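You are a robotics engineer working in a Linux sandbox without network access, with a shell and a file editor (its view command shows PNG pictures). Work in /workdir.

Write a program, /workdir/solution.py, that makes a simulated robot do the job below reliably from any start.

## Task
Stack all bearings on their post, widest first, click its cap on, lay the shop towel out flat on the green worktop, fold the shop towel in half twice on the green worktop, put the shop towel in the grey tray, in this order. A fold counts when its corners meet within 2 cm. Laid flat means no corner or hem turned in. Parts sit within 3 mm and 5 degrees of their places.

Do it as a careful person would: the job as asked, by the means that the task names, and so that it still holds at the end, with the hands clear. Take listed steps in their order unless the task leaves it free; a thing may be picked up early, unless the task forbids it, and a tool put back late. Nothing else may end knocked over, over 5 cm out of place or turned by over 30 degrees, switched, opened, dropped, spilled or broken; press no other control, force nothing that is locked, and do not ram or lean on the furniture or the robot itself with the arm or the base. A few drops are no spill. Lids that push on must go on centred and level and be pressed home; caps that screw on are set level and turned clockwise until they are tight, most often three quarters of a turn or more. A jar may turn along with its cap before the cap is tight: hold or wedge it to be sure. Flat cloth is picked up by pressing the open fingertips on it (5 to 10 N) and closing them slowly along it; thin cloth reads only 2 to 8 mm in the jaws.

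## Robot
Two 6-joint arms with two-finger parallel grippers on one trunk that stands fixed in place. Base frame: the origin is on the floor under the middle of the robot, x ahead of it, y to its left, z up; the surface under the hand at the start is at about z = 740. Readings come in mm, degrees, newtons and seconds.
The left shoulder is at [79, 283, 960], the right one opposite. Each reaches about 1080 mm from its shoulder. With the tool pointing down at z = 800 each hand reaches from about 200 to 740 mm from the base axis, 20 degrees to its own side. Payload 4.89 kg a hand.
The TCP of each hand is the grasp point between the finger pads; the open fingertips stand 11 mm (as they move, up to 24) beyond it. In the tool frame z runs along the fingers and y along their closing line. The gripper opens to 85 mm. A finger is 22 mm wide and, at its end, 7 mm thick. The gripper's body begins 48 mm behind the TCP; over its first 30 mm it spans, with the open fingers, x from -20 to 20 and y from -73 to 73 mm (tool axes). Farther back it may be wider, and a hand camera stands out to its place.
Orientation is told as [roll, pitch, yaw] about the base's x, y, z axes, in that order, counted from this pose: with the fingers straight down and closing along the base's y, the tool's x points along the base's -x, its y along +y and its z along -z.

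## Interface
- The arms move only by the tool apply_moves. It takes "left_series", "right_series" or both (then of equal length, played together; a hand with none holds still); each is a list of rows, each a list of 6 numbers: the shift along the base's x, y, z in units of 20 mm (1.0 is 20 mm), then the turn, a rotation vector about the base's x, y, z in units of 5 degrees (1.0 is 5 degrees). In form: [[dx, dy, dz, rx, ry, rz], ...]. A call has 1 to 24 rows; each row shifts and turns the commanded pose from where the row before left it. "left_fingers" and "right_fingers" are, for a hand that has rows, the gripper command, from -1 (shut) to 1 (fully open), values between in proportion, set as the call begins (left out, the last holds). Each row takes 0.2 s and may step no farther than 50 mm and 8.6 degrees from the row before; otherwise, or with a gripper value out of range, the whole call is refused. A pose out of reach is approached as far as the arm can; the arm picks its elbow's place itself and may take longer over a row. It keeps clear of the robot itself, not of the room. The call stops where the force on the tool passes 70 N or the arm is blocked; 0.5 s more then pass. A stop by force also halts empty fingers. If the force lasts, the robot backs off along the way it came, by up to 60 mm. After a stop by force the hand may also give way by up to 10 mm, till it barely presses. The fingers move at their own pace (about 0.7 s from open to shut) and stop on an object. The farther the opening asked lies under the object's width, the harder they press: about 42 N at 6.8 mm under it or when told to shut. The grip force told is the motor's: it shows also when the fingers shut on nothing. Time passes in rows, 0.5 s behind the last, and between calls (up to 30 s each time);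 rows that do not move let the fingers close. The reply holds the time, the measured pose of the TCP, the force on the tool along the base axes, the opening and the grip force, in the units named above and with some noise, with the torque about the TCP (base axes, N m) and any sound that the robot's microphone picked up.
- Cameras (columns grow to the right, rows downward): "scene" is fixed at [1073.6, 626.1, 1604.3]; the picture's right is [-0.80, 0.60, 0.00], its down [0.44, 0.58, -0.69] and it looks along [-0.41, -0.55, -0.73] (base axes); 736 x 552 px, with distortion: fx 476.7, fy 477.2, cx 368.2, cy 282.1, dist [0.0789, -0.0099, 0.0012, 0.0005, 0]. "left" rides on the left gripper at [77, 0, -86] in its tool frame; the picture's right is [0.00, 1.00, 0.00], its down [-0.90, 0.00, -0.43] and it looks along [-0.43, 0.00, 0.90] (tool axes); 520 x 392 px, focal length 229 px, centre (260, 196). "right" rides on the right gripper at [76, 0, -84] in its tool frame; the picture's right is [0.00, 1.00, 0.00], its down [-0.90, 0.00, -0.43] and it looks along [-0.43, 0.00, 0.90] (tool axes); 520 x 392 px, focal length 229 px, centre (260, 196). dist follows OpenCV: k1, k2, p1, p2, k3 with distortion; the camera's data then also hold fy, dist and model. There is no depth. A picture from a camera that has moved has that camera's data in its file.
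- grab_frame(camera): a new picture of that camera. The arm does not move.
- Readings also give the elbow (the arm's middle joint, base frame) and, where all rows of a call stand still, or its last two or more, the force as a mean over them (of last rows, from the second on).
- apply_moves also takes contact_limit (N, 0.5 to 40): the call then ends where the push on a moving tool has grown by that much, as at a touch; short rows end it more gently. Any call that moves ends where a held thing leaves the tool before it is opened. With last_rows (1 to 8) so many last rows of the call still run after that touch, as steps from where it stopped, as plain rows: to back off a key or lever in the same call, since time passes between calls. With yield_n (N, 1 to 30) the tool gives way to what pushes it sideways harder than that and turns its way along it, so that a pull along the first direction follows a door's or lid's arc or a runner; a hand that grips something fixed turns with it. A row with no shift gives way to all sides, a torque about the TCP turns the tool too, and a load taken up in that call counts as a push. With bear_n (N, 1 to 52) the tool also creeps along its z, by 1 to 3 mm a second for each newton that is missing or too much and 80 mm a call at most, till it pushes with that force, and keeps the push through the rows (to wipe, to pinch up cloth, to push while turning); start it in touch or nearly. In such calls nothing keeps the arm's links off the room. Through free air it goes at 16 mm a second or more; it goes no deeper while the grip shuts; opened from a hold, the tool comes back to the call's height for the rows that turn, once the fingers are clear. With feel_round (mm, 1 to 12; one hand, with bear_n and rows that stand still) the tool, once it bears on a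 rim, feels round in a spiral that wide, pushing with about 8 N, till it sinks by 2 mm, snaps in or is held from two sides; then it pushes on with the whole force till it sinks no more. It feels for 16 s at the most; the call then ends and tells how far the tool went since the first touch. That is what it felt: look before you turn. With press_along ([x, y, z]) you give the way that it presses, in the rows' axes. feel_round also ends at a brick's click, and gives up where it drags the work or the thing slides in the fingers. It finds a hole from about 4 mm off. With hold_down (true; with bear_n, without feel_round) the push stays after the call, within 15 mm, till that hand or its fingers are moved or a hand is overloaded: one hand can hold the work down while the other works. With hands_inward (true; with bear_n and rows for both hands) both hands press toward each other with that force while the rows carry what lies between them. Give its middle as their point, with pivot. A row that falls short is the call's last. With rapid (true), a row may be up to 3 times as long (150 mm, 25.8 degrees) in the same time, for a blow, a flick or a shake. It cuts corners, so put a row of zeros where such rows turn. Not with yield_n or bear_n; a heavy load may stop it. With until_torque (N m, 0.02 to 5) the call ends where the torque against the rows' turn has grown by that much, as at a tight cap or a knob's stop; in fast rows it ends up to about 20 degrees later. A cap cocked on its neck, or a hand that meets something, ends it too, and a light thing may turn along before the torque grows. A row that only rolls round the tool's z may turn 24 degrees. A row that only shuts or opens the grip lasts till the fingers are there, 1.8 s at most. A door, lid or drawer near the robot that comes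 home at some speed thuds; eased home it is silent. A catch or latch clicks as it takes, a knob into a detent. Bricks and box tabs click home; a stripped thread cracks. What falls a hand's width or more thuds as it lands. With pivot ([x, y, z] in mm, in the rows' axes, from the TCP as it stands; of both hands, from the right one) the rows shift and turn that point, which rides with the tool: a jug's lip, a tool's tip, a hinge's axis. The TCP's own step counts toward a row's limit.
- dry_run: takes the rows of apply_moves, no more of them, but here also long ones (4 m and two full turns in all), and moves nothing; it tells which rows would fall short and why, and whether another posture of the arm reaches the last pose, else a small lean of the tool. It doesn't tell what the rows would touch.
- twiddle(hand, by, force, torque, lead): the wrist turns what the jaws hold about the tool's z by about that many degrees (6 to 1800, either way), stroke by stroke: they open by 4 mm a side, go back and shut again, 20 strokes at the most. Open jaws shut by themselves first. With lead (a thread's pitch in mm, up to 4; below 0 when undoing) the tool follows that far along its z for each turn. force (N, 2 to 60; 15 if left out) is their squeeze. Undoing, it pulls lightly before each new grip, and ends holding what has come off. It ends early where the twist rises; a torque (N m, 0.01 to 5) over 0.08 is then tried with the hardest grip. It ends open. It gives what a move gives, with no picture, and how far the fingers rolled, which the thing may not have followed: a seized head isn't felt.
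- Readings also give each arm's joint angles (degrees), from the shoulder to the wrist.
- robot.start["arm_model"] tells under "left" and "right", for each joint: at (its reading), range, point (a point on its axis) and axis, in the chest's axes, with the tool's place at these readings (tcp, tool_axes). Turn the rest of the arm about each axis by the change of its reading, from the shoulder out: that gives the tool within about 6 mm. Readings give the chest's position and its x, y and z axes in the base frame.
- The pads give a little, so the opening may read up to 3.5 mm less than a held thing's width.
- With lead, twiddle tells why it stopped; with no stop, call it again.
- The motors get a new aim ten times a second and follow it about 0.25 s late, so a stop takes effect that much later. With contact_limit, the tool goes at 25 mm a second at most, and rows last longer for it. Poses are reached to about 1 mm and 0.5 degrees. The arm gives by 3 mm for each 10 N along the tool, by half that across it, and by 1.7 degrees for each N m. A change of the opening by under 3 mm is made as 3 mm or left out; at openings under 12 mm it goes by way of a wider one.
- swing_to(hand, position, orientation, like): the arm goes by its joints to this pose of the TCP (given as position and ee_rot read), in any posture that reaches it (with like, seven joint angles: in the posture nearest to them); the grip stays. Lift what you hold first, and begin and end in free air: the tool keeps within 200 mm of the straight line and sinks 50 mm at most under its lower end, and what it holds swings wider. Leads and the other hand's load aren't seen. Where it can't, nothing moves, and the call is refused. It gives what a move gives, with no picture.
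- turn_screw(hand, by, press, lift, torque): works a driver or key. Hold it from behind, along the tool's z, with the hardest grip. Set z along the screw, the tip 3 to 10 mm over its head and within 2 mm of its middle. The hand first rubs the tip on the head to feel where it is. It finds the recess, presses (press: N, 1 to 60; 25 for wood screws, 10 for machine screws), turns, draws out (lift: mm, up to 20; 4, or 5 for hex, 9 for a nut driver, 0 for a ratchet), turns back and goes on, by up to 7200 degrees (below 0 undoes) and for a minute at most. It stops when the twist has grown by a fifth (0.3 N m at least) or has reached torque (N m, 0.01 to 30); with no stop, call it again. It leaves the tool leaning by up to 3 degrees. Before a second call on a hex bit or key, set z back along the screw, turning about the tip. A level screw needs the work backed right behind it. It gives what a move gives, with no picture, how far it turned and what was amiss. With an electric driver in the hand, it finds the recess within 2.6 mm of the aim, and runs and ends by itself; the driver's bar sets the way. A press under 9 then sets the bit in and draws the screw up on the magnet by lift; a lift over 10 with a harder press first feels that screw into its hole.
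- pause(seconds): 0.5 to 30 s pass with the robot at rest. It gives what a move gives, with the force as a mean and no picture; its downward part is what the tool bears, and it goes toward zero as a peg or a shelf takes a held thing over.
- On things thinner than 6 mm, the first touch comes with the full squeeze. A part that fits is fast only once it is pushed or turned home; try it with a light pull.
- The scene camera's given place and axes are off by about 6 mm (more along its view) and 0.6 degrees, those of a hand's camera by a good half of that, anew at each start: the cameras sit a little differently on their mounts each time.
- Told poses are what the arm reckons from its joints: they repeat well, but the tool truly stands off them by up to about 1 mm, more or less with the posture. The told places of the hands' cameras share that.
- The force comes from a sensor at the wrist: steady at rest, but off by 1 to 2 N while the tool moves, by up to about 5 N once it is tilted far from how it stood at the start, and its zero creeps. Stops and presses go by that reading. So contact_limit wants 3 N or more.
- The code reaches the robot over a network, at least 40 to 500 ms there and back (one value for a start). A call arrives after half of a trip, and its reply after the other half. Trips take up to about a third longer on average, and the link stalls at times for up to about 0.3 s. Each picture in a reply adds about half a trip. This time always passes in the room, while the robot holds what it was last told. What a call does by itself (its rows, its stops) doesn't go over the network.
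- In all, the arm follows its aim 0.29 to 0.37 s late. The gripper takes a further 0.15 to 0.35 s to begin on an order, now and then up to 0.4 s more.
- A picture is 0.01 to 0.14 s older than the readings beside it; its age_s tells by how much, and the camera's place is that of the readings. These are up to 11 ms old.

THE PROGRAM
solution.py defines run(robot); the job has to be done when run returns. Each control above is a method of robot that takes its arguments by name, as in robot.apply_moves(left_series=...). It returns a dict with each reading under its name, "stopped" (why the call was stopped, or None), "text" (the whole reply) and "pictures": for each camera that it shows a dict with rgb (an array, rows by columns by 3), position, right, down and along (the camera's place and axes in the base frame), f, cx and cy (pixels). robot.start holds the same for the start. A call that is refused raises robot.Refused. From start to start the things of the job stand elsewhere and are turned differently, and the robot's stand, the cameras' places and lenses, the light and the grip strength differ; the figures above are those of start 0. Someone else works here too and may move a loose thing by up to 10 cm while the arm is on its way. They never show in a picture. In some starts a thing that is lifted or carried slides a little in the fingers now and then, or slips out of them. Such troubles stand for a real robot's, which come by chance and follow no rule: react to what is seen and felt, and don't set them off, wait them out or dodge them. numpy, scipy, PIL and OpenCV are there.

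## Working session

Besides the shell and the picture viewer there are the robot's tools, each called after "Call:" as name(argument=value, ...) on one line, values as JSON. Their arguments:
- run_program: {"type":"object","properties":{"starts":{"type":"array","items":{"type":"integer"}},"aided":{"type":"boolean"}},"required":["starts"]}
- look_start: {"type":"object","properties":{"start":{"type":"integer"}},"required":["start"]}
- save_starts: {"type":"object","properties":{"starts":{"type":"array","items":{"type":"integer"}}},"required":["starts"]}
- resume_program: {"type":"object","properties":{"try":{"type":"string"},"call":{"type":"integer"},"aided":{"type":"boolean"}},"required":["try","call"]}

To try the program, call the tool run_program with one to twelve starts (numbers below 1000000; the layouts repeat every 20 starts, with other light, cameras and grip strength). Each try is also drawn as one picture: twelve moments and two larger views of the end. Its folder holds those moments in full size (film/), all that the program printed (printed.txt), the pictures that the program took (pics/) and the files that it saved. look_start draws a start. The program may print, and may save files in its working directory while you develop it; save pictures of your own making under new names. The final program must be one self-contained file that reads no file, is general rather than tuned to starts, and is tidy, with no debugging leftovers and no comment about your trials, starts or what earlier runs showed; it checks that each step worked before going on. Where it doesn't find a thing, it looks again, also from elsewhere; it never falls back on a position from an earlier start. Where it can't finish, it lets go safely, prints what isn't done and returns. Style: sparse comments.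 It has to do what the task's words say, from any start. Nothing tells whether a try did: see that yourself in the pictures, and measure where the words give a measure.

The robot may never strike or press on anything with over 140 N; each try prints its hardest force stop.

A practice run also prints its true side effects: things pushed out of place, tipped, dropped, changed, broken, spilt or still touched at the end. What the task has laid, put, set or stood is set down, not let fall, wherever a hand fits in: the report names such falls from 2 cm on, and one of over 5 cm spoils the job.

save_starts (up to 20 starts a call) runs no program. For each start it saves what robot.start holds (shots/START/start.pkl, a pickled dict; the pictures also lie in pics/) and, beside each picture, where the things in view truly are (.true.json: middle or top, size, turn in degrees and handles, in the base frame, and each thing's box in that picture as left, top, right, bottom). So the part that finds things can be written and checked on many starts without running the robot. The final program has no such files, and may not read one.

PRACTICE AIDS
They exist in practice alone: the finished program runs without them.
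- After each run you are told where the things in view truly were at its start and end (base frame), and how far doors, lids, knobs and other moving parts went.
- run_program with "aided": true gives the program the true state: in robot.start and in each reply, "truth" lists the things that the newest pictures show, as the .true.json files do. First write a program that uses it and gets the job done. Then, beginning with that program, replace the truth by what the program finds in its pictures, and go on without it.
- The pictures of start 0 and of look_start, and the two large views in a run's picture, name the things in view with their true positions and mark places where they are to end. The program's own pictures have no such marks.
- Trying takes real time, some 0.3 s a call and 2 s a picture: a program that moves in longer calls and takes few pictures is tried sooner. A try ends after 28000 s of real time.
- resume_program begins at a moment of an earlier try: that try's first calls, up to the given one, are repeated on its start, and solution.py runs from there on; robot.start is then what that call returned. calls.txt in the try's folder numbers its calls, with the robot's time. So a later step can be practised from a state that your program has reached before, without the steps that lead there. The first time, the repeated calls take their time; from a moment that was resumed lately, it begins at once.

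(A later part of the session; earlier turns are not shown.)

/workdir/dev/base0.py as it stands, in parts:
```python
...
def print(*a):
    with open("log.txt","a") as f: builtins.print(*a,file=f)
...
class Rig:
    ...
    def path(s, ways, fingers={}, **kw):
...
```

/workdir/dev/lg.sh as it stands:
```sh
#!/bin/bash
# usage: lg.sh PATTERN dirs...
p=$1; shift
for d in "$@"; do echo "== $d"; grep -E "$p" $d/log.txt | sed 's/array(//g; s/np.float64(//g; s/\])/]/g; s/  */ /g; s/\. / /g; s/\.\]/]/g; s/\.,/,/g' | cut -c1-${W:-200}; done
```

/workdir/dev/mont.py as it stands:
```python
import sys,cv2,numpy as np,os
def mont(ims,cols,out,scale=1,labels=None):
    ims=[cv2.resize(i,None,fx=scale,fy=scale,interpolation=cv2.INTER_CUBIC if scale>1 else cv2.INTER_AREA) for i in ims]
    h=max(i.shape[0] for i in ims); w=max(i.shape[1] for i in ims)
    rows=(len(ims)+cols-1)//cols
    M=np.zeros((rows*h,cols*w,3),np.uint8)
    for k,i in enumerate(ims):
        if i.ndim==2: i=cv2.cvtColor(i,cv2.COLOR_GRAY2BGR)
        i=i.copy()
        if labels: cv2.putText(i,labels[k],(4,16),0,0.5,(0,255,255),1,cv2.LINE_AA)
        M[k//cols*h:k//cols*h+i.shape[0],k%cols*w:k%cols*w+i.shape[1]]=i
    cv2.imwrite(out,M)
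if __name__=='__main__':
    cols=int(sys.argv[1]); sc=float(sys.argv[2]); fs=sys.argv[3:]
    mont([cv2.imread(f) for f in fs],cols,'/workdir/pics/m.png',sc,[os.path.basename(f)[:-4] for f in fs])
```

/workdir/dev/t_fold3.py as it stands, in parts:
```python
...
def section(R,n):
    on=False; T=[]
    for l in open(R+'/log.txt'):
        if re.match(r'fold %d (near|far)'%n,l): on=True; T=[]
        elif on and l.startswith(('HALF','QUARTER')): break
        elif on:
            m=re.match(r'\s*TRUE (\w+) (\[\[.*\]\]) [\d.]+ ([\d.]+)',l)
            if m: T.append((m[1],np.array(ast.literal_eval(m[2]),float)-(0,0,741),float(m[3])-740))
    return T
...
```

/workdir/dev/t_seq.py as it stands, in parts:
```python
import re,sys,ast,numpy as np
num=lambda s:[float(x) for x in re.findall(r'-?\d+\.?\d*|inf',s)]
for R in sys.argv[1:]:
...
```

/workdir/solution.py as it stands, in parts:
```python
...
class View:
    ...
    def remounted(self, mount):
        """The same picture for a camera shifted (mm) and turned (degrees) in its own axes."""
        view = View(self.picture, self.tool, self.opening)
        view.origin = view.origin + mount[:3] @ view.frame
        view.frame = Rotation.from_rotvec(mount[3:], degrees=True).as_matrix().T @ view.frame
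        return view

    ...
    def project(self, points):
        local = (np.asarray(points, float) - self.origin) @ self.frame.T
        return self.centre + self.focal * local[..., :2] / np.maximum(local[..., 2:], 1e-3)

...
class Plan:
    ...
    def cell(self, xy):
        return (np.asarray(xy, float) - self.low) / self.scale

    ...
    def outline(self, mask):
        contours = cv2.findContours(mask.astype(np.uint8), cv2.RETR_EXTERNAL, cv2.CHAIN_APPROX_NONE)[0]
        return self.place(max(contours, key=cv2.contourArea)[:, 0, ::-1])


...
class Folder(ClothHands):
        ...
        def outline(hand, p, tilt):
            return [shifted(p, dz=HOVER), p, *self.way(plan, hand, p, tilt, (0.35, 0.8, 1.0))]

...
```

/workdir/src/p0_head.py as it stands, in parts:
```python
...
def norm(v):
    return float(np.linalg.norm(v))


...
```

```bash
cd /workdir && cat dev/t_fold4.py; python dev/t_fold4.py runs/032_start*
```

```text
import sys; sys.path.insert(0,'/workdir/dev')
from t_fold3 import *
for R in sys.argv[1:]:
    A,B=section(R,1),section(R,2)
    if len(A)<5: print(R[-7:],'-'); continue
    top=np.argsort(-np.linalg.norm(A[2][1]-A[0][1],axis=1))[:2]; bot=[i for i in range(4) if i not in top]
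    print(R[-7:],'F1 top-bottom L,R')
    for T in A[4:]:
        C=T[1]; s=''
        for i in sorted(top,key=lambda i:-C[i,1]):
            j=min(bot,key=lambda j:np.linalg.norm(C[j]-C[i])); s+=' %s%s/%d'%('E' if i%2 else 's',C[i]-C[j]*(1,1,0),C[j,2])
        if T[0]!='pushed': print('     %-8s'%T[0],s,'top%d'%T[2],'bot',C[bot].mean(0)[:2])
    if len(B)<5: continue
    mov=np.argsort(-np.linalg.norm(B[2][1]-B[0][1],axis=1))[:2]
    try:
      g=lambda m,t:[i for i in range(4) if (i in mov)==m and (i in top)==t][0]
      Am,Bm,At,Bt=g(1,0),g(1,1),g(0,0),g(0,1); C=B[0][1]
    except IndexError: continue
    print('   F2 A-B before: mover',C[Am]-C[Bm],'target',C[At]-C[Bt],' rel At: Bt,Bm,Am','Am=','E' if Am%2 else 's')
    for T in B[3:]:
        if T[0]!='pushed': print('     %-8s'%T[0],*[str(T[1][i]-T[1][At]*(1,1,0)) for i in (Bt,Bm,Am)],'top%d'%T[2],T[1][At])
start40 F1 top-bottom L,R
     survey    E[-27.  -6.  13.]/0 s[-5.  0. 12.]/12 top17 bot [ 824. -152.]
     survey    E[-20.   2.  13.]/0 s[-5.  1.  6.]/9 top17 bot [ 827. -153.]
   F2 A-B before: mover [0. 5. 3.] target [  3.  21. -14.]  rel At: Bt,Bm,Am Am= E
     landed   [ -3. -20.  12.] [ 27. -18.  31.] [ 27. -20.  31.] top46 [433.  51.   0.]
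     survey   [ -7. -17.   7.] [-27. -18.   0.] [ 9. -8.  4.] top35 [433.  51.   0.]
     survey   [ -7. -17.   5.] [-28. -18.   0.] [10. -7.  3.] top34 [433.  51.   0.]
start41 F1 top-bottom L,R
     survey    E[-34.  -1.   3.]/1 s[-89.  10.   2.]/15 top43 bot [ 822. -206.]
     survey    E[-34.  -1.   3.]/1 s[-89.  10.   2.]/15 top42 bot [ 822. -206.]
   F2 A-B before: mover [12. 86. 12.] target [-1. 34. -2.]  rel At: Bt,Bm,Am Am= E
     landed   [  3. -35.   2.] [ 29. -95.   2.] [ 25. -24.  39.] top44 [438.  -4.   0.]
     survey   [  3. -35.   2.] [ 29. -95.   2.] [ 16. -13.   2.] top37 [438.  -4.   0.]
     survey   [  3. -35.   2.] [ 29. -95.   2.] [ 16. -13.   2.] top37 [438.  -4.   0.]
start42 F1 top-bottom L,R
     survey    s[ 11. -11.  13.]/4 E[32.  9. 12.]/0 top18 bot [432. -96.]
     survey    s[ 9. -9.  9.]/0 E[26.  4. 12.]/0 top18 bot [430. -96.]
   F2 A-B before: mover [  5. -26. -12.] target [ -7. -12.  -9.]  rel At: Bt,Bm,Am Am= s
     landed   [ 8. 12. 10.] [40. 22. 34.] [49. 19. 22.] top39 [ 427. -118.    0.]
     survey   [ 7. 12.  9.] [50. 39. 29.] [70.  7. 22.] top38 [ 427. -118.    0.]
     survey   [ 8. 12.  9.] [53. 38. 26.] [71.  7. 22.] top38 [ 427. -118.    0.]
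start43 -
start44 F1 top-bottom L,R
     survey    s[-11.   4.   7.]/17 E[-39.   8.  11.]/0 top18 bot [ 822. -110.]
     survey    s[-12.   4.   7.]/16 E[-39.   8.  11.]/0 top17 bot [ 823. -109.]
   F2 A-B before: mover [  7.  38. -11.] target [ 6. 13. 10.]  rel At: Bt,Bm,Am Am= s
     landed   [ -5. -13.   7.] [ 26. -38.   2.] [ 25. -13.  21.] top42 [439.  82.  16.]
     survey   [ -6. -13.   7.] [ 26. -39.   2.] [ 3. -1. 16.] top30 [440.  82.  17.]
     survey   [ -4. -15.   7.] [ 28. -41.   2.] [ 3.  2. 15.] top30 [438.  84.  15.]
start46 F1 top-bottom L,R
     survey    s[-116.    6.    2.]/16 E[-44.  14.  12.]/3 top39 bot [ 819. -218.]
     survey    s[-116.    6.    2.]/16 E[-44.  15.  11.]/1 top39 bot [ 819. -218.]
   F2 A-B before: mover [17. 43. -9.] target [ 10. 116.  14.]  rel At: Bt,Bm,Am Am= s
     landed   [ -14. -117.    2.] [ 111. -137.   18.] [ 28. -15.  23.] top35 [442. -10.  16.]
     survey   [ -13. -118.    2.] [ 114. -138.   18.] [8. 2. 4.] top34 [441.  -9.  14.]
     survey   [ -13. -118.    2.] [ 114. -138.   18.] [8. 2. 4.] top34 [441.  -9.  14.]
start47 F1 top-bottom L,R
     survey    s[-25. -16.  16.]/8 E[-43.  10.  12.]/10 top23 bot [826. -61.]
     survey    s[-26. -16.  16.]/7 E[-44.  10.  11.]/9 top23 bot [828. -61.]
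   F2 A-B before: mover [10. 43. -2.] target [-16.  25.  -9.]  rel At: Bt,Bm,Am Am= s
     landed   [ 16. -25.  16.] [ 35. -50.   4.] [ 44. -11.  38.] top39 [440. 107.   7.]
     survey   [ 18. -26.  16.] [ 36. -52.   2.] [25.  5.  4.] top32 [439. 107.   5.]
     survey   [  6. -17.  17.] [ 36. -52.   2.] [25.  4.  3.] top32 [439. 107.   5.]
start50 F1 top-bottom L,R
     survey    s[-33.   7.   2.]/16 E[-38.   8.  12.]/2 top17 bot [ 828. -145.]
     survey    s[-33.   7.   2.]/16 E[-39.   8.  12.]/1 top17 bot [ 828. -145.]
   F2 A-B before: mover [10. 38. -9.] target [ 9. 32. 14.]  rel At: Bt,Bm,Am Am= s
     landed   [-10. -32.   2.] [ 21. -26.  35.] [ 35. -20.  23.] top36 [440.  35.  16.]
     survey   [-10. -32.   2.] [  1. -26.   2.] [12. -3. 12.] top21 [440.  35.  16.]
     survey   [-10. -32.   2.] [  1. -25.   2.] [12. -2. 11.] top21 [440.  35.  16.]
start51 F1 top-bottom L,R
     survey    E[15.  1. 10.]/13 s[19.  9.  2.]/0 top18 bot [440. -85.]
     survey    E[15. -2.  2.]/3 s[19.  7.  2.]/0 top18 bot [440. -82.]
   F2 A-B before: mover [  8. -19.  -2.] target [ -3. -16.   1.]  rel At: Bt,Bm,Am Am= E
     landed   [ 3. 16.  2.] [40. 29. 30.] [47. 28. 22.] top41 [ 432. -123.    3.]
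     survey   [ 3. 16.  2.] [13. 25.  3.] [37. 10. 14.] top30 [ 432. -123.    3.]
     survey   [ 3. 16.  2.] [13. 25.  3.] [30.  4. 13.] top30 [ 432. -123.    3.]
start52 -
start54 F1 top-bottom L,R
     survey    s[-5. -1. 12.]/15 E[-21.  -1.  11.]/7 top17 bot [ 823. -160.]
     survey    s[-5.  2. 10.]/11 E[-21.  -2.  11.]/6 top17 bot [ 824. -158.]
   F2 A-B before: mover [-1. 21. -5.] target [2. 6. 1.]  rel At: Bt,Bm,Am Am= s
     landed   [-3. -5. 10.] [ 13. -31.  37.] [ 23. -25.  32.] top38 [433.  37.  10.]
     survey   [-2. -6. 10.] [ -1. -23.   7.] [73.  0.  6.] top37 [433.  37.  11.]
     survey   [-3. -6. 10.] [ -1. -23.   6.] [73.  0.  6.] top37 [433.  37.  11.]
start58 F1 top-bottom L,R
     survey    s[29. -3.  2.]/9 E[34. 14. 12.]/0 top16 bot [ 440. -136.]
     survey    s[29. -1.  2.]/9 E[25.  7. 13.]/0 top15 bot [ 440. -136.]
   F2 A-B before: mover [  7. -26. -13.] target [ -1. -30.   7.]  rel At: Bt,Bm,Am Am= s
     landed   [ 0. 30.  2.] [39. 25. 35.] [53. 14. 31.] top37 [ 431. -170.    9.]
     survey   [-1. 31.  2.] [20. 25.  2.] [34.  7. 17.] top22 [ 431. -170.    9.]
     survey   [-1. 31.  2.] [20. 24.  2.] [34.  6. 17.] top22 [ 431. -170.    9.]
```

```bash
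cd /workdir && cat dev/t_fold3.py | head -30; cat > dev/t_fold5.py <<'E'
import sys,re; sys.path.insert(0,'/workdir/dev')
from t_fold3 import *
for R in sys.argv[1:]:
    A=section(R,1)
    if len(A)<5: continue
    top=np.argsort(-np.linalg.norm(A[2][1]-A[0][1],axis=1))[:2]; bot=[i for i in range(4) if i not in top]
    L=open(R+'/log.txt').read().split('\nfold 1')[-1].split('\nfold 2')[0]
    num=lambda s:[float(x) for x in re.findall(r'-?\d+\.?\d*',s)]
    tl=num([l for l in L.split('\n') if l.startswith('   tips')][0]); ld=num([l for l in L.split('\n') if l.startswith('   landed')][0].replace('float64',''))
    print(R[-11:],[a[0] for a in A[:6]])
    for k,i in enumerate(sorted(top,key=lambda i:-A[0][1][i,1])):
        j=min(bot,key=lambda j:np.linalg.norm(A[4][1][j]-A[4][1][i]))
        sx=np.sign(A[0][1][j,0]-A[0][1][i,0]); sy=1-2*k; S=np.array([sx,sy,1])
        tp=np.array(tl[3*k:3*k+3])-(0,0,740); tq=np.array(ld[6*k+2:6*k+5])-(0,0,740)
        f=lambda v:'%4d%4d%4d'%tuple(np.round(v*S))
        print('   ','E' if i%2 else 's','z0 %2d'%A[0][1][i,2],'o%.1f'%tl[6+k],'| pinch c-tips',f(A[1][1][i]-tp),'| land c-tips',f(A[3][1][i]-tq),'| tips-bot',f(tq-A[3][1][j]*(1,1,0)),'| rel c-bot',f(A[4][1][i]-A[4][1][j]*(1,1,0)),'| drift',*['%3d'%((A[n][1][j,0]-A[0][1][j,0])*sx) for n in (1,2,3,4)],'zb',A[4][1][j,2])
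E
python dev/t_fold5.py runs/031_start{0,2,4,5,8,9,16,19} runs/032_start*
```

```text
import re,sys,ast,numpy as np
np.set_printoptions(precision=0,suppress=True,linewidth=200)
def section(R,n):
    on=False; T=[]
    for l in open(R+'/log.txt'):
        if re.match(r'fold %d (near|far)'%n,l): on=True; T=[]
        elif on and l.startswith(('HALF','QUARTER')): break
        elif on:
            m=re.match(r'\s*TRUE (\w+) (\[\[.*\]\]) [\d.]+ ([\d.]+)',l)
            if m: T.append((m[1],np.array(ast.literal_eval(m[2]),float)-(0,0,741),float(m[3])-740))
    return T
if __name__=='__main__':
  for R in sys.argv[1:]:
    A,B=section(R,1),section(R,2)
    if len(A)<5: continue
    top=np.argsort(-np.linalg.norm(A[2][1]-A[0][1],axis=1))[:2]; bot=[i for i in range(4) if i not in top]
    s=''
    for T in A[4:6]:
        C=T[1]
        for i in sorted(top,key=lambda i:-C[i,1]):
            j=min(bot,key=lambda j:np.linalg.norm(C[j]-C[i])); s+=' %s%s'%('E' if i%2 else 's',C[i]-C[j]*(1,1,0))
        s+=' top%d |'%T[2]
    print(R[-8:],'F1 top-bottom L,R',s)
    if len(B)<5: continue
    mov=np.argsort(-np.linalg.norm(B[2][1]-B[0][1],axis=1))[:2]
    g=lambda m,t:[i for i in range(4) if (i in mov)==m and (i in top)==t][0]
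    Am,Bm,At,Bt=g(1,0),g(1,1),g(0,0),g(0,1); C=B[0][1]
    print('      F2 A-B before: mover',C[Am]-C[Bm],'target',C[At]-C[Bt],' after rel At: Bt,Bm,Am',*[' '.join(str(T[1][i]-T[1][At]*(1,1,0)) for i in (Bt,Bm,Am))+' top%d |'%T[2] for T in B[4:6]],'Am=','E' if Am%2 else 's')
/031_start0 ['seen', 'pinched', 'seen', 'landed', 'survey', 'pushed']
    E z0  0 o2.2 | pinch c-tips   -4  -4   0 | land c-tips    5  -6   0 | tips-bot  -38 -14  22 | rel c-bot  -32 -22  14 | drift -13 -13 -13 -13 zb 0.0
    s z0  0 o1.9 | pinch c-tips    0   2  -1 | land c-tips   -1   1  -1 | tips-bot  -42 -13  21 | rel c-bot   -5  -3  17 | drift -15 -14 -11 -10 zb 10.0
/031_start2 ['seen', 'pinched', 'seen', 'landed', 'survey', 'pushed']
    E z0 13 o1.4 | pinch c-tips    0   2  16 | land c-tips    0   3  16 | tips-bot  -44 -12  22 | rel c-bot  -21  -8   2 | drift  -2  -2  -2  -2 zb 2.0
    s z0  1 o1.4 | pinch c-tips   -3  -3  11 | land c-tips    6   0  11 | tips-bot  -54 -19  21 | rel c-bot  -36  -2   2 | drift -10  -9  -9  -9 zb 0.0
/031_start4 ['seen', 'pinched', 'seen', 'landed', 'survey', 'pushed']
    s z0  0 o2.8 | pinch c-tips   -2  -2  -1 | land c-tips    3  -3  -1 | tips-bot  -26  -3  22 | rel c-bot   -1   2  14 | drift -14 -15 -14 -10 zb 13.0
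    E z0  0 o2.8 | pinch c-tips    3   4  -1 | land c-tips   -2   1   0 | tips-bot  -38 -14  22 | rel c-bot  -22 -12  21 | drift -15 -15 -15 -15 zb 0.0
/031_start5 ['seen', 'pinched', 'seen', 'landed', 'survey', 'pushed']
    s z0  1 o1.5 | pinch c-tips    1   1  -1 | land c-tips    0   0  -1 | tips-bot  -38  -9  21 | rel c-bot   -8  -4   5 | drift -16 -15 -12 -12 zb 14.0
    E z0 19 o1.5 | pinch c-tips    3   2  17 | land c-tips    2   7  17 | tips-bot  -46  -9  21 | rel c-bot  -29   4   4 | drift -10 -10 -10 -11 zb 9.0
/031_start8 ['seen', 'pinched', 'seen', 'landed', 'survey', 'pushed']
    E z0 11 o2.9 | pinch c-tips   -6  -4  10 | land c-tips    8  -4  10 | tips-bot  -36 -13  21 | rel c-bot   -6 -22  14 | drift -16 -14 -15 -14 zb 4.0
    s z0 23 o2.1 | pinch c-tips   -3  -3  20 | land c-tips    7   4  20 | tips-bot  -50 -12  22 | rel c-bot  -26  13   5 | drift -21 -22  -3   0 zb 8.0
/031_start9 ['seen', 'pinched', 'seen', 'landed', 'survey', 'pushed']
    s z0  0 o2.3 | pinch c-tips    2   1  -1 | land c-tips    1   0   0 | tips-bot  -46 -15  22 | rel c-bot    0  -6  13 | drift -13 -13  -3  -3 zb 0.0
    E z0 19 o2.0 | pinch c-tips    1   1  18 | land c-tips    4   6  16 | tips-bot  -38 -14  22 | rel c-bot    4  -4   2 | drift -16 -16 -18 -18 zb 4.0
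031_start16 ['seen', 'pinched', 'seen', 'landed', 'survey', 'pushed']
    s z0  0 o2.1 | pinch c-tips   -1  -2   0 | land c-tips    2  -3  -1 | tips-bot  -42  -4  22 | rel c-bot  -15   5  15 | drift  -7  -7  -5  -6 zb 21.0
    E z0  0 o4.0 | pinch c-tips   -6   4 -10 | land c-tips   -4 -14  -8 | tips-bot  -50 -19  22 | rel c-bot  -36 -26  22 | drift  -7  -7  -6  -6 zb 1.0
031_start19 ['seen', 'pinched', 'seen', 'landed', 'survey', 'pushed']
    s z0  0 o2.1 | pinch c-tips   -4  -4  -1 | land c-tips    5  -4   0 | tips-bot  -31 -15  21 | rel c-bot   -2  -5  17 | drift -14 -15 -15 -14 zb 3.0
    E z0 21 o2.1 | pinch c-tips    2   2  20 | land c-tips    4   7  19 | tips-bot  -34 -12  21 | rel c-bot  -14   1   2 | drift -20 -19 -19 -17 zb 8.0
032_start40 ['seen', 'pinched', 'seen', 'landed', 'survey', 'survey']
    E z0  0 o2.3 | pinch c-tips   -4  -5  -1 | land c-tips    4  -6  -2 | tips-bot  -35  -8  22 | rel c-bot  -27  -6  13 | drift   0   0   0   0 zb 0.0
    s z0  0 o2.0 | pinch c-tips   -4  -4   0 | land c-tips    3  -3  -1 | tips-bot  -27 -10  21 | rel c-bot   -5   0  12 | drift  -6  -6  -5  -5 zb 12.0
032_start41 ['seen', 'pinched', 'seen', 'landed', 'survey', 'survey']
    E z0 17 o2.1 | pinch c-tips   -1   0  19 | land c-tips    5   5  17 | tips-bot  -49 -13  21 | rel c-bot  -34  -1   3 | drift   0   0   9   9 zb 1.0
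    s z0  0 o1.5 | pinch c-tips    2   2  -2 | land c-tips  -52   4 -19 | tips-bot  -37 -14  21 | rel c-bot  -89 -10   2 | drift  -2  -2  -3  -3 zb 15.0
032_start42 ['seen', 'pinched', 'seen', 'landed', 'survey', 'survey']
    s z0  0 o2.4 | pinch c-tips   -3  -3  -3 | land c-tips    5  -7  -4 | tips-bot  -35 -18  21 | rel c-bot  -11 -11  13 | drift   0  -1  -1  -1 zb 4.0
    E z0  0 o2.0 | pinch c-tips    0   0  -1 | land c-tips    0  -1   0 | tips-bot  -43 -19  21 | rel c-bot  -32  -9  12 | drift  -2   2   2   2 zb 0.0
032_start44 ['seen', 'pinched', 'seen', 'landed', 'survey', 'survey']
    s z0  4 o1.6 | pinch c-tips    2   0   9 | land c-tips    1   3   8 | tips-bot  -32  -5  22 | rel c-bot  -11   4   7 | drift  -4  -4  -2   0 zb 17.0
    E z0  0 o2.4 | pinch c-tips    0   1  -1 | land c-tips    0  -1  -1 | tips-bot  -46 -16  21 | rel c-bot  -39  -8  11 | drift   0   0   0   1 zb 0.0
032_start46 ['seen', 'pinched', 'seen', 'landed', 'survey', 'survey']
    s z0  0 o1.5 | pinch c-tips    2   2   0 | land c-tips  -88  12 -20 | tips-bot  -28  -6  22 | rel c-bot -116   6   2 | drift  -2  -4  -5  -5 zb 16.0
    E z0  0 o2.3 | pinch c-tips    2   3  -1 | land c-tips   -1   1  -2 | tips-bot  -45 -22  22 | rel c-bot  -44 -14  12 | drift  -1   2   5   6 zb 3.0
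032_start47 ['seen', 'pinched', 'seen', 'landed', 'survey', 'survey']
    s z0  0 o2.4 | pinch c-tips    1   1  -2 | land c-tips    0   1  -1 | tips-bot  -44 -15  22 | rel c-bot  -25 -16  16 | drift  -1   0   1   1 zb 8.0
    E z0  0 o1.6 | pinch c-tips    5   5   0 | land c-tips   -3   4   0 | tips-bot  -47 -17  21 | rel c-bot  -43 -10  12 | drift   0   0   0  -1 zb 10.0
032_start50 ['seen', 'pinched', 'seen', 'landed', 'survey', 'survey']
    s z0  5 o2.0 | pinch c-tips    0  -1   1 | land c-tips    1   0   0 | tips-bot  -36 -11  21 | rel c-bot  -33   7   2 | drift   0   0   0   0 zb 16.0
    E z0  1 o2.3 | pinch c-tips    1   1   0 | land c-tips    0   0   0 | tips-bot  -43 -15  21 | rel c-bot  -38  -8  12 | drift   0   0   5   5 zb 2.0
032_start51 ['seen', 'pinched', 'seen', 'landed', 'survey', 'survey']
    E z0 21 o1.6 | pinch c-tips   -2  -1  19 | land c-tips    5   4  18 | tips-bot  -33  -5  22 | rel c-bot  -15   1  10 | drift  -1  -1  -1  -1 zb 13.0
    s z0 10 o1.9 | pinch c-tips   -1   0   7 | land c-tips    2   2   6 | tips-bot  -39 -23  21 | rel c-bot  -19  -9   2 | drift  -1  -1  -1  -1 zb 0.0
032_start54 ['seen', 'pinched', 'seen', 'landed', 'survey', 'survey']
    s z0  6 o2.0 | pinch c-tips    3   3  11 | land c-tips    0   6  10 | tips-bot  -29 -11  22 | rel c-bot   -5  -1  12 | drift  -5  -6  -5  -2 zb 15.0
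    E z0  4 o2.0 | pinch c-tips    2   2  14 | land c-tips    1   7  14 | tips-bot  -35 -13  21 | rel c-bot  -21   1  11 | drift   0   2   2   2 zb 7.0
032_start58 ['seen', 'pinched', 'seen', 'landed', 'survey', 'survey']
    s z0  9 o1.9 | pinch c-tips   -1   0   8 | land c-tips    2   1   7 | tips-bot  -45 -18  22 | rel c-bot  -29  -3   2 | drift   0   0   0   0 zb 9.0
    E z0  0 o1.9 | pinch c-tips   -2  -1  -1 | land c-tips    3  -4  -1 | tips-bot  -42 -20  21 | rel c-bot  -34 -14  12 | drift   0   0   0   0 zb 0.0
```

```bash
cd /workdir
cat > dev/t_draw.py <<'E'
import sys,re,glob,pickle; sys.path.insert(0,'/workdir/dev')
from t_fold3 import *
for R in sys.argv[1:]:
    A,B=section(R,1),section(R,2)
    F=sorted(glob.glob(R+'/draw_*.pkl'))[:4]
    if len(A)<5 or len(B)<5 or not F: continue
    top=np.argsort(-np.linalg.norm(A[2][1]-A[0][1],axis=1))[:2]
    mov=np.argsort(-np.linalg.norm(B[2][1]-B[0][1],axis=1))[:2]
    g=lambda m,t:[i for i in range(4) if (i in mov)==m and (i in top)==t][0]
    order=[g(0,0),g(0,1),g(1,1),g(1,0)]
    L=open(R+'/log.txt').read().split('\ndraw ')[1]
    C0=B[-1][1]; print(R[-7:],'At | Bt Bm Am rel At (towel frame: +x to spine)', 'open side', 'left' if C0[0,1]>float(re.findall(r'-?\d+\.?\d*',L)[1]) else 'right')
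    P=np.array(ast.literal_eval(re.search(r'TRUE pinched (\[\[.*\]\])',L)[1]),float)-(0,0,741)
    def show(tag,C,ang,hand=None,o=0):
        c,s=np.cos(np.radians(ang)),np.sin(np.radians(ang)); M=np.array([[c,s,0],[-s,c,0],[0,0,1]])
        print('   %-7s'%tag,*['%4d%4d%4d |'%tuple(M@(C[i]-C[order[0]]*(1,1,0))) for i in order[1:]], 'At-hand',M@(C[order[0]]-np.r_[hand[:2],0]) if hand is not None else '', 'hand z',hand is not None and round(hand[2]-764),'turn',round(ang),'o',o)
    show('before',C0,0); show('pinched',P,0)
    for f in F:
        d,T=pickle.load(open(f,'rb')); tool=d['views'][1][1]
        show('leg',np.array(T['shop towel']['own_corners'],float)-(0,0,741),tool[5]-90,tool,d['views'][1][2])
E
python dev/t_draw.py runs/032_start*; W=330 dev/lg.sh "^   seen|^   landed" runs/032_start4[047] runs/032_start5[08] | head -40
```

```text
start40 At | Bt Bm Am rel At (towel frame: +x to spine) open side left
   before    -7 -17   5 |  -28 -18   0 |   10  -7   3 | At-hand  hand z False turn 0 o 0
   pinched   -7 -17   5 |  -27 -18   0 |   14  -5   2 | At-hand  hand z False turn 0 o 0
   leg        3 -16   5 |   -8 -24   0 |   24  10   2 | At-hand [-181.    9.    0.] hand z 30 turn -84 o 4.0
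   leg        0 -16   4 |  -11 -17   0 |   32   4   2 | At-hand [-164.   71.    0.] hand z 60 turn -84 o 4.0
   leg        5 -16   6 |   -7 -15   0 |   42   4  11 | At-hand [-160.   89.    0.] hand z 66 turn -84 o 4.0
   leg       13 -20  16 |    0 -18  25 |   50   9   4 | At-hand [-182.   88.    6.] hand z 22 turn -84 o 4.0
start42 At | Bt Bm Am rel At (towel frame: +x to spine) open side right
   before     8  12   9 |   53  38  26 |   71   7  22 | At-hand  hand z False turn 0 o 0
   pinched    8  12   9 |   55  38  26 |   74   7  22 | At-hand  hand z False turn 0 o 0
   leg       -2  13   8 |   12  65  26 |   48  56  22 | At-hand [ -33. -165.    0.] hand z 30 turn -98 o 4.1
   leg        4  13   8 |   47  50  25 |   73  23  23 | At-hand [-120. -130.    0.] hand z 59 turn -97 o 3.6
   leg        5  11   7 |   17  27   3 |   42  -8   6 | At-hand [-160.  -96.    0.] hand z 67 turn -97 o 4.1
   leg        5  10  20 |   18  22   8 |   42 -19   4 | At-hand [-182.  -83.   20.] hand z 22 turn -97 o 4.1
start44 At | Bt Bm Am rel At (towel frame: +x to spine) open side left
   before    -4 -15   7 |   28 -41   2 |    3   2  15 | At-hand  hand z False turn 0 o 0
   pinched   -4 -15   7 |   32 -42   2 |    7   5  11 | At-hand  hand z False turn 0 o 0
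   leg        3 -15   7 |   49 -20   2 |    5  12   8 | At-hand [-168.   25.   14.] hand z 30 turn -99 o 7.3
   leg        0 -15   7 |   42 -33   2 |   10  11   6 | At-hand [-153.   71.   14.] hand z 61 turn -100 o 7.3
   leg       -1 -16   6 |   33 -40  21 |   11   4   5 | At-hand [-143.   95.   12.] hand z 65 turn -100 o 7.3
   leg       -3 -15  11 |   41 -37   6 |   11   7  11 | At-hand [-161.   92.   20.] hand z 22 turn -100 o 7.3
start46 At | Bt Bm Am rel At (towel frame: +x to spine) open side left
   before   -13-118   2 |  114-138  18 |    8   2   4 | At-hand  hand z False turn 0 o 0
   pinched  -18-121   4 |  110-136  16 |   22   9   3 | At-hand  hand z False turn 0 o 0
   leg       56-104   2 |  166 -40  16 |   21  29   3 | At-hand [-180.    0.   16.] hand z 30 turn -104 o 3.4
   leg        9-117   2 |  135-110  40 |   39  23   3 | At-hand [-161.   68.   16.] hand z 60 turn -104 o 3.4
   leg       -7-117   2 |  122-135  60 |   37  14  15 | At-hand [-152.   89.   15.] hand z 66 turn -104 o 3.4
   leg       -9-118   6 |  136-130  24 |   37  17   8 | At-hand [-166.   86.   22.] hand z 23 turn -105 o 3.4
start47 At | Bt Bm Am rel At (towel frame: +x to spine) open side left
   before     6 -17  17 |   36 -52   2 |   25   4   3 | At-hand  hand z False turn 0 o 0
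   pinched    5 -17  17 |   35 -52   2 |   26   3   3 | At-hand  hand z False turn 0 o 0
   leg       15  -7  17 |   61 -10   2 |   19  23   1 | At-hand [-189.  -24.    7.] hand z 30 turn -95 o 8.4
   leg       12 -12  17 |   53 -32   2 |   30  18   0 | At-hand [-188.   34.    7.] hand z 60 turn -96 o 8.4
   leg        7 -15  17 |   38 -47   5 |   37   3   2 | At-hand [-174.   91.    7.] hand z 66 turn -96 o 8.4
   leg       16 -11  18 |   21 -38   6 |   23  16   5 | At-hand [-177.   79.   30.] hand z 22 turn -96 o 8.4
start50 At | Bt Bm Am rel At (towel frame: +x to spine) open side left
   before   -10 -32   2 |    1 -25   2 |   12  -2  11 | At-hand  hand z False turn 0 o 0
   pinched  -11 -33   2 |    1 -26   2 |   17   0   7 | At-hand  hand z False turn 0 o 0
   leg       15 -30   2 |   21 -12   2 |   15  30   7 | At-hand [-181.  -35.   16.] hand z 30 turn -95 o 4.3
   leg        1 -34   2 |   15 -20   2 |   28  21   6 | At-hand [-177.   44.   16.] hand z 60 turn -96 o 3.9
   leg       -8 -32   1 |   11 -25   2 |   33  10  11 | At-hand [-157.   99.   15.] hand z 66 turn -95 o 3.9
   leg      -10 -30  11 |   10 -26   6 |   35  15   7 | At-hand [-171.  100.   22.] hand z 22 turn -95 o 3.9
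start51 At | Bt Bm Am rel At (towel frame: +x to spine) open side right
   before     3  16   2 |   13  25   3 |   30   4  13 | At-hand  hand z False turn 0 o 0
   pinched    3  16   2 |   13  25   3 |   30   3  13 | At-hand  hand z False turn 0 o 0
   leg      -11  13   2 |  -11  27   3 |   18  25  13 | At-hand [ -35. -172.    3.] hand z 30 turn -94 o 3.7
   leg        0  17   2 |   12  29   3 |   38  11  13 | At-hand [-135. -123.    3.] hand z 60 turn -94 o 3.7
   leg        1  16   2 |   18  27   8 |   27   5  34 | At-hand [-147. -106.    3.] hand z 66 turn -94 o 3.7
   leg        1  19   6 |   23  28   7 |   45   2  15 | At-hand [-176. -100.    7.] hand z 22 turn -94 o 4.0
start58 At | Bt Bm Am rel At (towel frame: +x to spine) open side right
   before    -1  31   2 |   20  24   2 |   34   6  17 | At-hand  hand z False turn 0 o 0
   pinched   -1  31   2 |   22  24   1 |   35   3  12 | At-hand  hand z False turn 0 o 0
   leg      -25  18   2 |   -5  32   1 |   18  28  12 | At-hand [ -15. -152.    9.] hand z 31 turn -109 o 11.1
   leg       10  29   2 |   28  13   2 |   43 -29  10 | At-hand [-192.  -16.    9.] hand z 59 turn -80 o 11.5
   leg        0  31   2 |   25  24   2 |   47 -11  14 | At-hand [-178.  -88.    9.] hand z 66 turn -80 o 11.5
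   leg       -8  29  29 |    5  22   8 |   34 -17  13 | At-hand [-174.  -86.   29.] hand z 22 turn -80 o 11.5
== runs/032_start40
 seen ([440.4, 49.9], [ 0.5, -2.5], 4, [449.7, 41.7, 890.9], 35.6) ([ 436, -350], [ 0.5, -4.5], 9, [ 446.3, -340.3, 890.9], 35.3) [-0.1 -0.2 0.5]
 seen ([834.5, 44.7], [ 7.5, -0.5], 5, [736 , 31.9, 792.6], 2.3) ([ 832.8, -347.3], [11, nan], 6, [ 734.2, -334.8, 793.7], 1.6) [-0.6 -0.1 -0.3]
 landed ([827 , 44.7], [795.8, 32.6, 761.5], 2.3) ([ 821.8, -347.3], [ 790.9, -334.4, 761.4], 1.6) [-0.5 0.2 -1.1]
 seen ([826.4, 49.7], [-2.5, -1.5], 5, [813.4, 37.1, 890.2], 40.0) ([ 824.8, -147 ], [ 0.5, -0.5], 0, [ 812.7, -134.1, 890 ], 40.0) [-0.5 -0.3 0.1]
 seen ([426 , 56.3], [2.5, 2.5], 8, [528.2, 28.3, 793.7], 3.2) ([ 426 , -147.9], [14, nan], 1, [ 526.8, -121.8, 792.7], 2.9) [ 0.1 -1.4 0.2]
 landed ([428.5, 56.2], [461.7, 29.1, 763.2], 3.2) ([ 440, -148], [ 473 , -122.7, 763 ], 2.9) [ 0.4 -0.7 0.4]
== runs/032_start44
 seen ([441.1, 107.1], [0.5, 2.5], 3, [449.3, 96.8, 889.6], 35.1) ([ 427.9, -289.1], [ 0.5, -3.5], 3, [ 438.5, -280.5, 889.8], 35.1) [-0.4 0.3 0.2]
 seen ([834.3, 90.8], [13.5, nan], 7, [734.2, 73.7, 792.3], 1.6) ([ 820.6, -305.6], [16.5, -1 ], 6, [ 723.4, -280.9, 793.1], 2.4) [-0.5 0.5 -0.2]
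 landed ([820.8, 91.2], [789.7, 72.6, 762.3], 1.6) ([ 804.1, -304.7], [ 774.5, -284 , 761.1], 2.4) [-0.8 1.2 -0.7]
 seen ([826 , 90.5], [-1.5, -1.5], 8, [814.9, 79.2, 890.6], 39.7) ([ 823 , -115.9], [0.5, 2.5], 0, [ 811.3, -103.6, 889.9], 39.7) [-0.8 0.7 0.4]
 seen ([426.3, 88.5], [ 1.5, -1.5], 9, [527.9, 68.2, 793.7], 1.9) ([ 428.7, -109.8], [20.5, 0.5], 0, [528.8, -90.6, 792.9], 2.4) [-0.5 0.4 0.4]
 landed ([427.8, 88.5], [462 , 67.5, 761.9], 1.9) ([ 449.2, -110.6], [482.6, -91.1, 762.1], 2.4) [0.2 1.4 1.3]
== runs/032_start47
 seen ([435.9, 142.6], [2.5, 2.5], 2, [444 , 132 , 890.4], 35.5) ([ 430.6, -252.3], [-4.5, 3.5], 2, [ 440.2, -242.3, 889.9], 35.2) [ 0.2 0.2 -0.1]
 seen ([834.6, 138.6], [16.5, -0.5], 5, [734.2, 114.3, 792.5], 1.6) ([ 826.5, -259.9], [19.5, 4.5], 4, [ 725.6, -232.8, 793.3], 1.6) [-0.6 -0.8 -0.4]
 landed ([818.1, 138.7], [786.5, 114 , 762.3], 1.6) ([ 807 , -259.2], [ 776.2, -234.2, 760.9], 1.9) [-0.8 -0.6 -0.9]
 seen ([828.4, 104.4], [ 0.5, -1.5], 5, [816.1, 91.7, 890.7], 40.0) ([ 823 , -105.5], [-0.5, 3.5], 2, [810.9, -93.2, 889.4], 40.0) [-0.1 0.4 -0.1]
 seen ([433.6, 109.5], [19.5, nan], 7, [533.6, 88.6, 794 ], 1.9) ([428.7, -86.6], [14 , 5.5], 1, [529.6, -72.9, 793.5], 3.1) [0.4 0 0.1]
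 landed ([453.1, 108.5], [486.9, 89.3, 762.7], 1.9) ([442.7, -87.5], [476.9, -73 , 763.3], 3.1) [ 0.4 -0.1 0 ]
== runs/032_start50
 seen ([428.1, 43.3], [-2.5, -3.5], 2, [437.6, 32.6, 889.1], 34.7) ([ 439.5, -356 ], [3.5, 2.5], 9, [ 448.8, -347.2, 889.9], 35.5) [ 0.2 -0.2 -0.1]
 seen ([430.5, 43.2], [-2.5, -3.5], 6, [440.3, 32.5, 890 ], 34.7) ([ 439.5, -355.2], [4.5, 3.5], 16, [ 448.9, -344.4, 890.1], 35.5) [-0.3 0.2 1.1]
 seen ([825 , 55.3], [13.5, nan], 6, [726 , 34.1, 793.9], 1.6) ([ 836.5, -339.5], [ 9.5, -0.5], 5, [ 736.9, -323 , 793.9], 2.3) [ 0.5 0.1 -0.1]
 landed ([811.5, 54.8], [780.7, 35.2, 761 ], 1.6) ([ 827 , -339.6], [ 795.7, -321.1, 760.8], 2.3) [0.8 0.2 0.2]
 seen ([826.1, 35.3], [ 2.5, -2.5], 5, [813.4, 22.7, 890.1], 40.6) ([ 822.3, -171.7], [-1.5, -1.5], 2, [ 810.1, -159.7, 889.9], 40.2) [0.5 0.3 0.4]
 seen ([428 , 42.3], [11.5, -3.5], 11, [528.4, 13.8, 793.3], 2.3) ([ 426.9, -173.3], [20.5, nan], 2, [ 528.2, -148.1, 793.9], 2.3) [ 0.4 -0.8 0.5]
 landed ([439.5, 41.8], [473.4, 14.9, 763.2], 2.3) ([ 447.4, -173.6], [ 481.7, -148.7, 762.5], 2.3) [ 1.1 -0.7 0.5]
== runs/032_start58
 seen ([837.6, 56.6], [ 3.5, -0.5], 4, [826.6, 47.3, 890.3], 34.8) ([ 826.2, -339.3], [ 1.5, -1.5], 6, [ 817.3, -329.7, 890.2], 35.1) [0.1 0.1 0.1]
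 seen ([836.6, 55.5], [3.5, 2.5], 10, [825.6, 46.3, 890.3], 35.1) ([ 827 , -338.7], [-0.5, -0.5], 12, [ 818.4, -329.6, 890 ], 35.5) [0.1 0.1 0.4]
 seen ([440.5, 66.5], [18.5, -1.5], 6, [538 , 39.8, 792.7], 1.9) ([ 431 , -331.2], [17.5, nan], 7, [ 529.7, -311.8, 793.6], 1.9) [1 0 0.5]
 landed ([459 , 65.3], [488.4, 41.6, 761.6], 1.9) ([ 448.5, -331.6], [ 478.9, -310.6, 761.1], 1.9) [ 1.4 -0.7 1.3]
 seen ([829 , 36.6], [ 3.5, -0.5], 0, [816.6, 25 , 891.2], 40.3) ([ 822.8, -174.4], [ 1.5, -1.5], 8, [ 811 , -162.7, 890.6], 40.3) [0.5 0.8 0.6]
 seen ([427.6, 42.3], [21.5, -1.5], 3, [529.1, 15.5, 792.6], 3.0) ([ 430 , -175.4], [18.5, nan], 4, [ 529.7, -150.2, 792.9], 3.0) [ 0.8 -1.6 0.7]
 landed ([449.1, 42 ], [483.2, 16.9, 763.2], 3.0) ([ 448.5, -175.4], [ 481.9, -149.3, 762.9], 3.0) [ 0.9 -1.5 0.5]
```

```bash
cd /workdir && cat dev/load.py; cat > dev/t_tgt.py <<'E'
import sys,pickle,cv2,numpy as np; sys.path.insert(0,'/workdir/dev')
g={}; exec(open('/workdir/solution.py').read(),g)
class U(pickle.Unpickler):
    pass
rows=[]
for R,n in [a.split(':') for a in sys.argv[1:]]:
    d,T=pickle.load(open(f'{R}/corners_{n}.pkl','rb')); C=np.array(T['shop towel']['own_corners'])
    row=[]
    for h,(pic,tool,o) in zip(g['HANDS'],d['views']):
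        v=g['View'](pic,tool,o).remounted(d['mount'][h]); c=d['corners'][h]
        im=v.rgb.copy()
        for p in C: cv2.circle(im,tuple(int(x) for x in v.project(p)),5,(0,255,255),1)
        cv2.circle(im,tuple(int(x) for x in v.project(np.r_[c.tip,d['z']])),3,(0,0,255),-1)
        P=g['Plan']([v],c.tip-110,c.tip+110,d['z']); m=g['cloth_mask'](P); q=np.clip(P.rgb,0,255).astype('uint8').copy()
        if m.any(): cv2.polylines(q,[np.array([P.cell(p)[::-1] for p in P.outline(m)]).astype(int)],True,(255,255,255),1)
        cv2.circle(q,(110,110),2,(0,0,255),-1)
        row+= [im,cv2.resize(q,(392,392))]
    rows.append(np.hstack(row))
cv2.imwrite('/workdir/pics/m.png',np.vstack(rows)[...,::-1])
E
python dev/t_tgt.py runs/032_start47:01 runs/032_start44:01 runs/032_start47:03
```

```text
import glob,sys,os,re
sys.path.insert(0,'/workdir/dev')
from mont import mont
exec(open('/workdir/dev/dbg.py').read())
def dbg(*a): print(*[round(float(x), 2) if isinstance(x, (float, _np.floating)) else x for x in a])
exec(''.join(open(f).read() for f in sorted(glob.glob('/workdir/src/p*.py'))))
def gains(run):
    d,T=pickle.load(open(run+'/overview_00.pkl','rb'))
    return {h:View(*d['views'][k]).balance() for k,h in enumerate(HANDS)}
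def bal(v,g):
    return ({**v[0],'rgb':np.clip(v[0]['rgb']*g+0.5,0,255).astype('uint8')},v[1],v[2])
```

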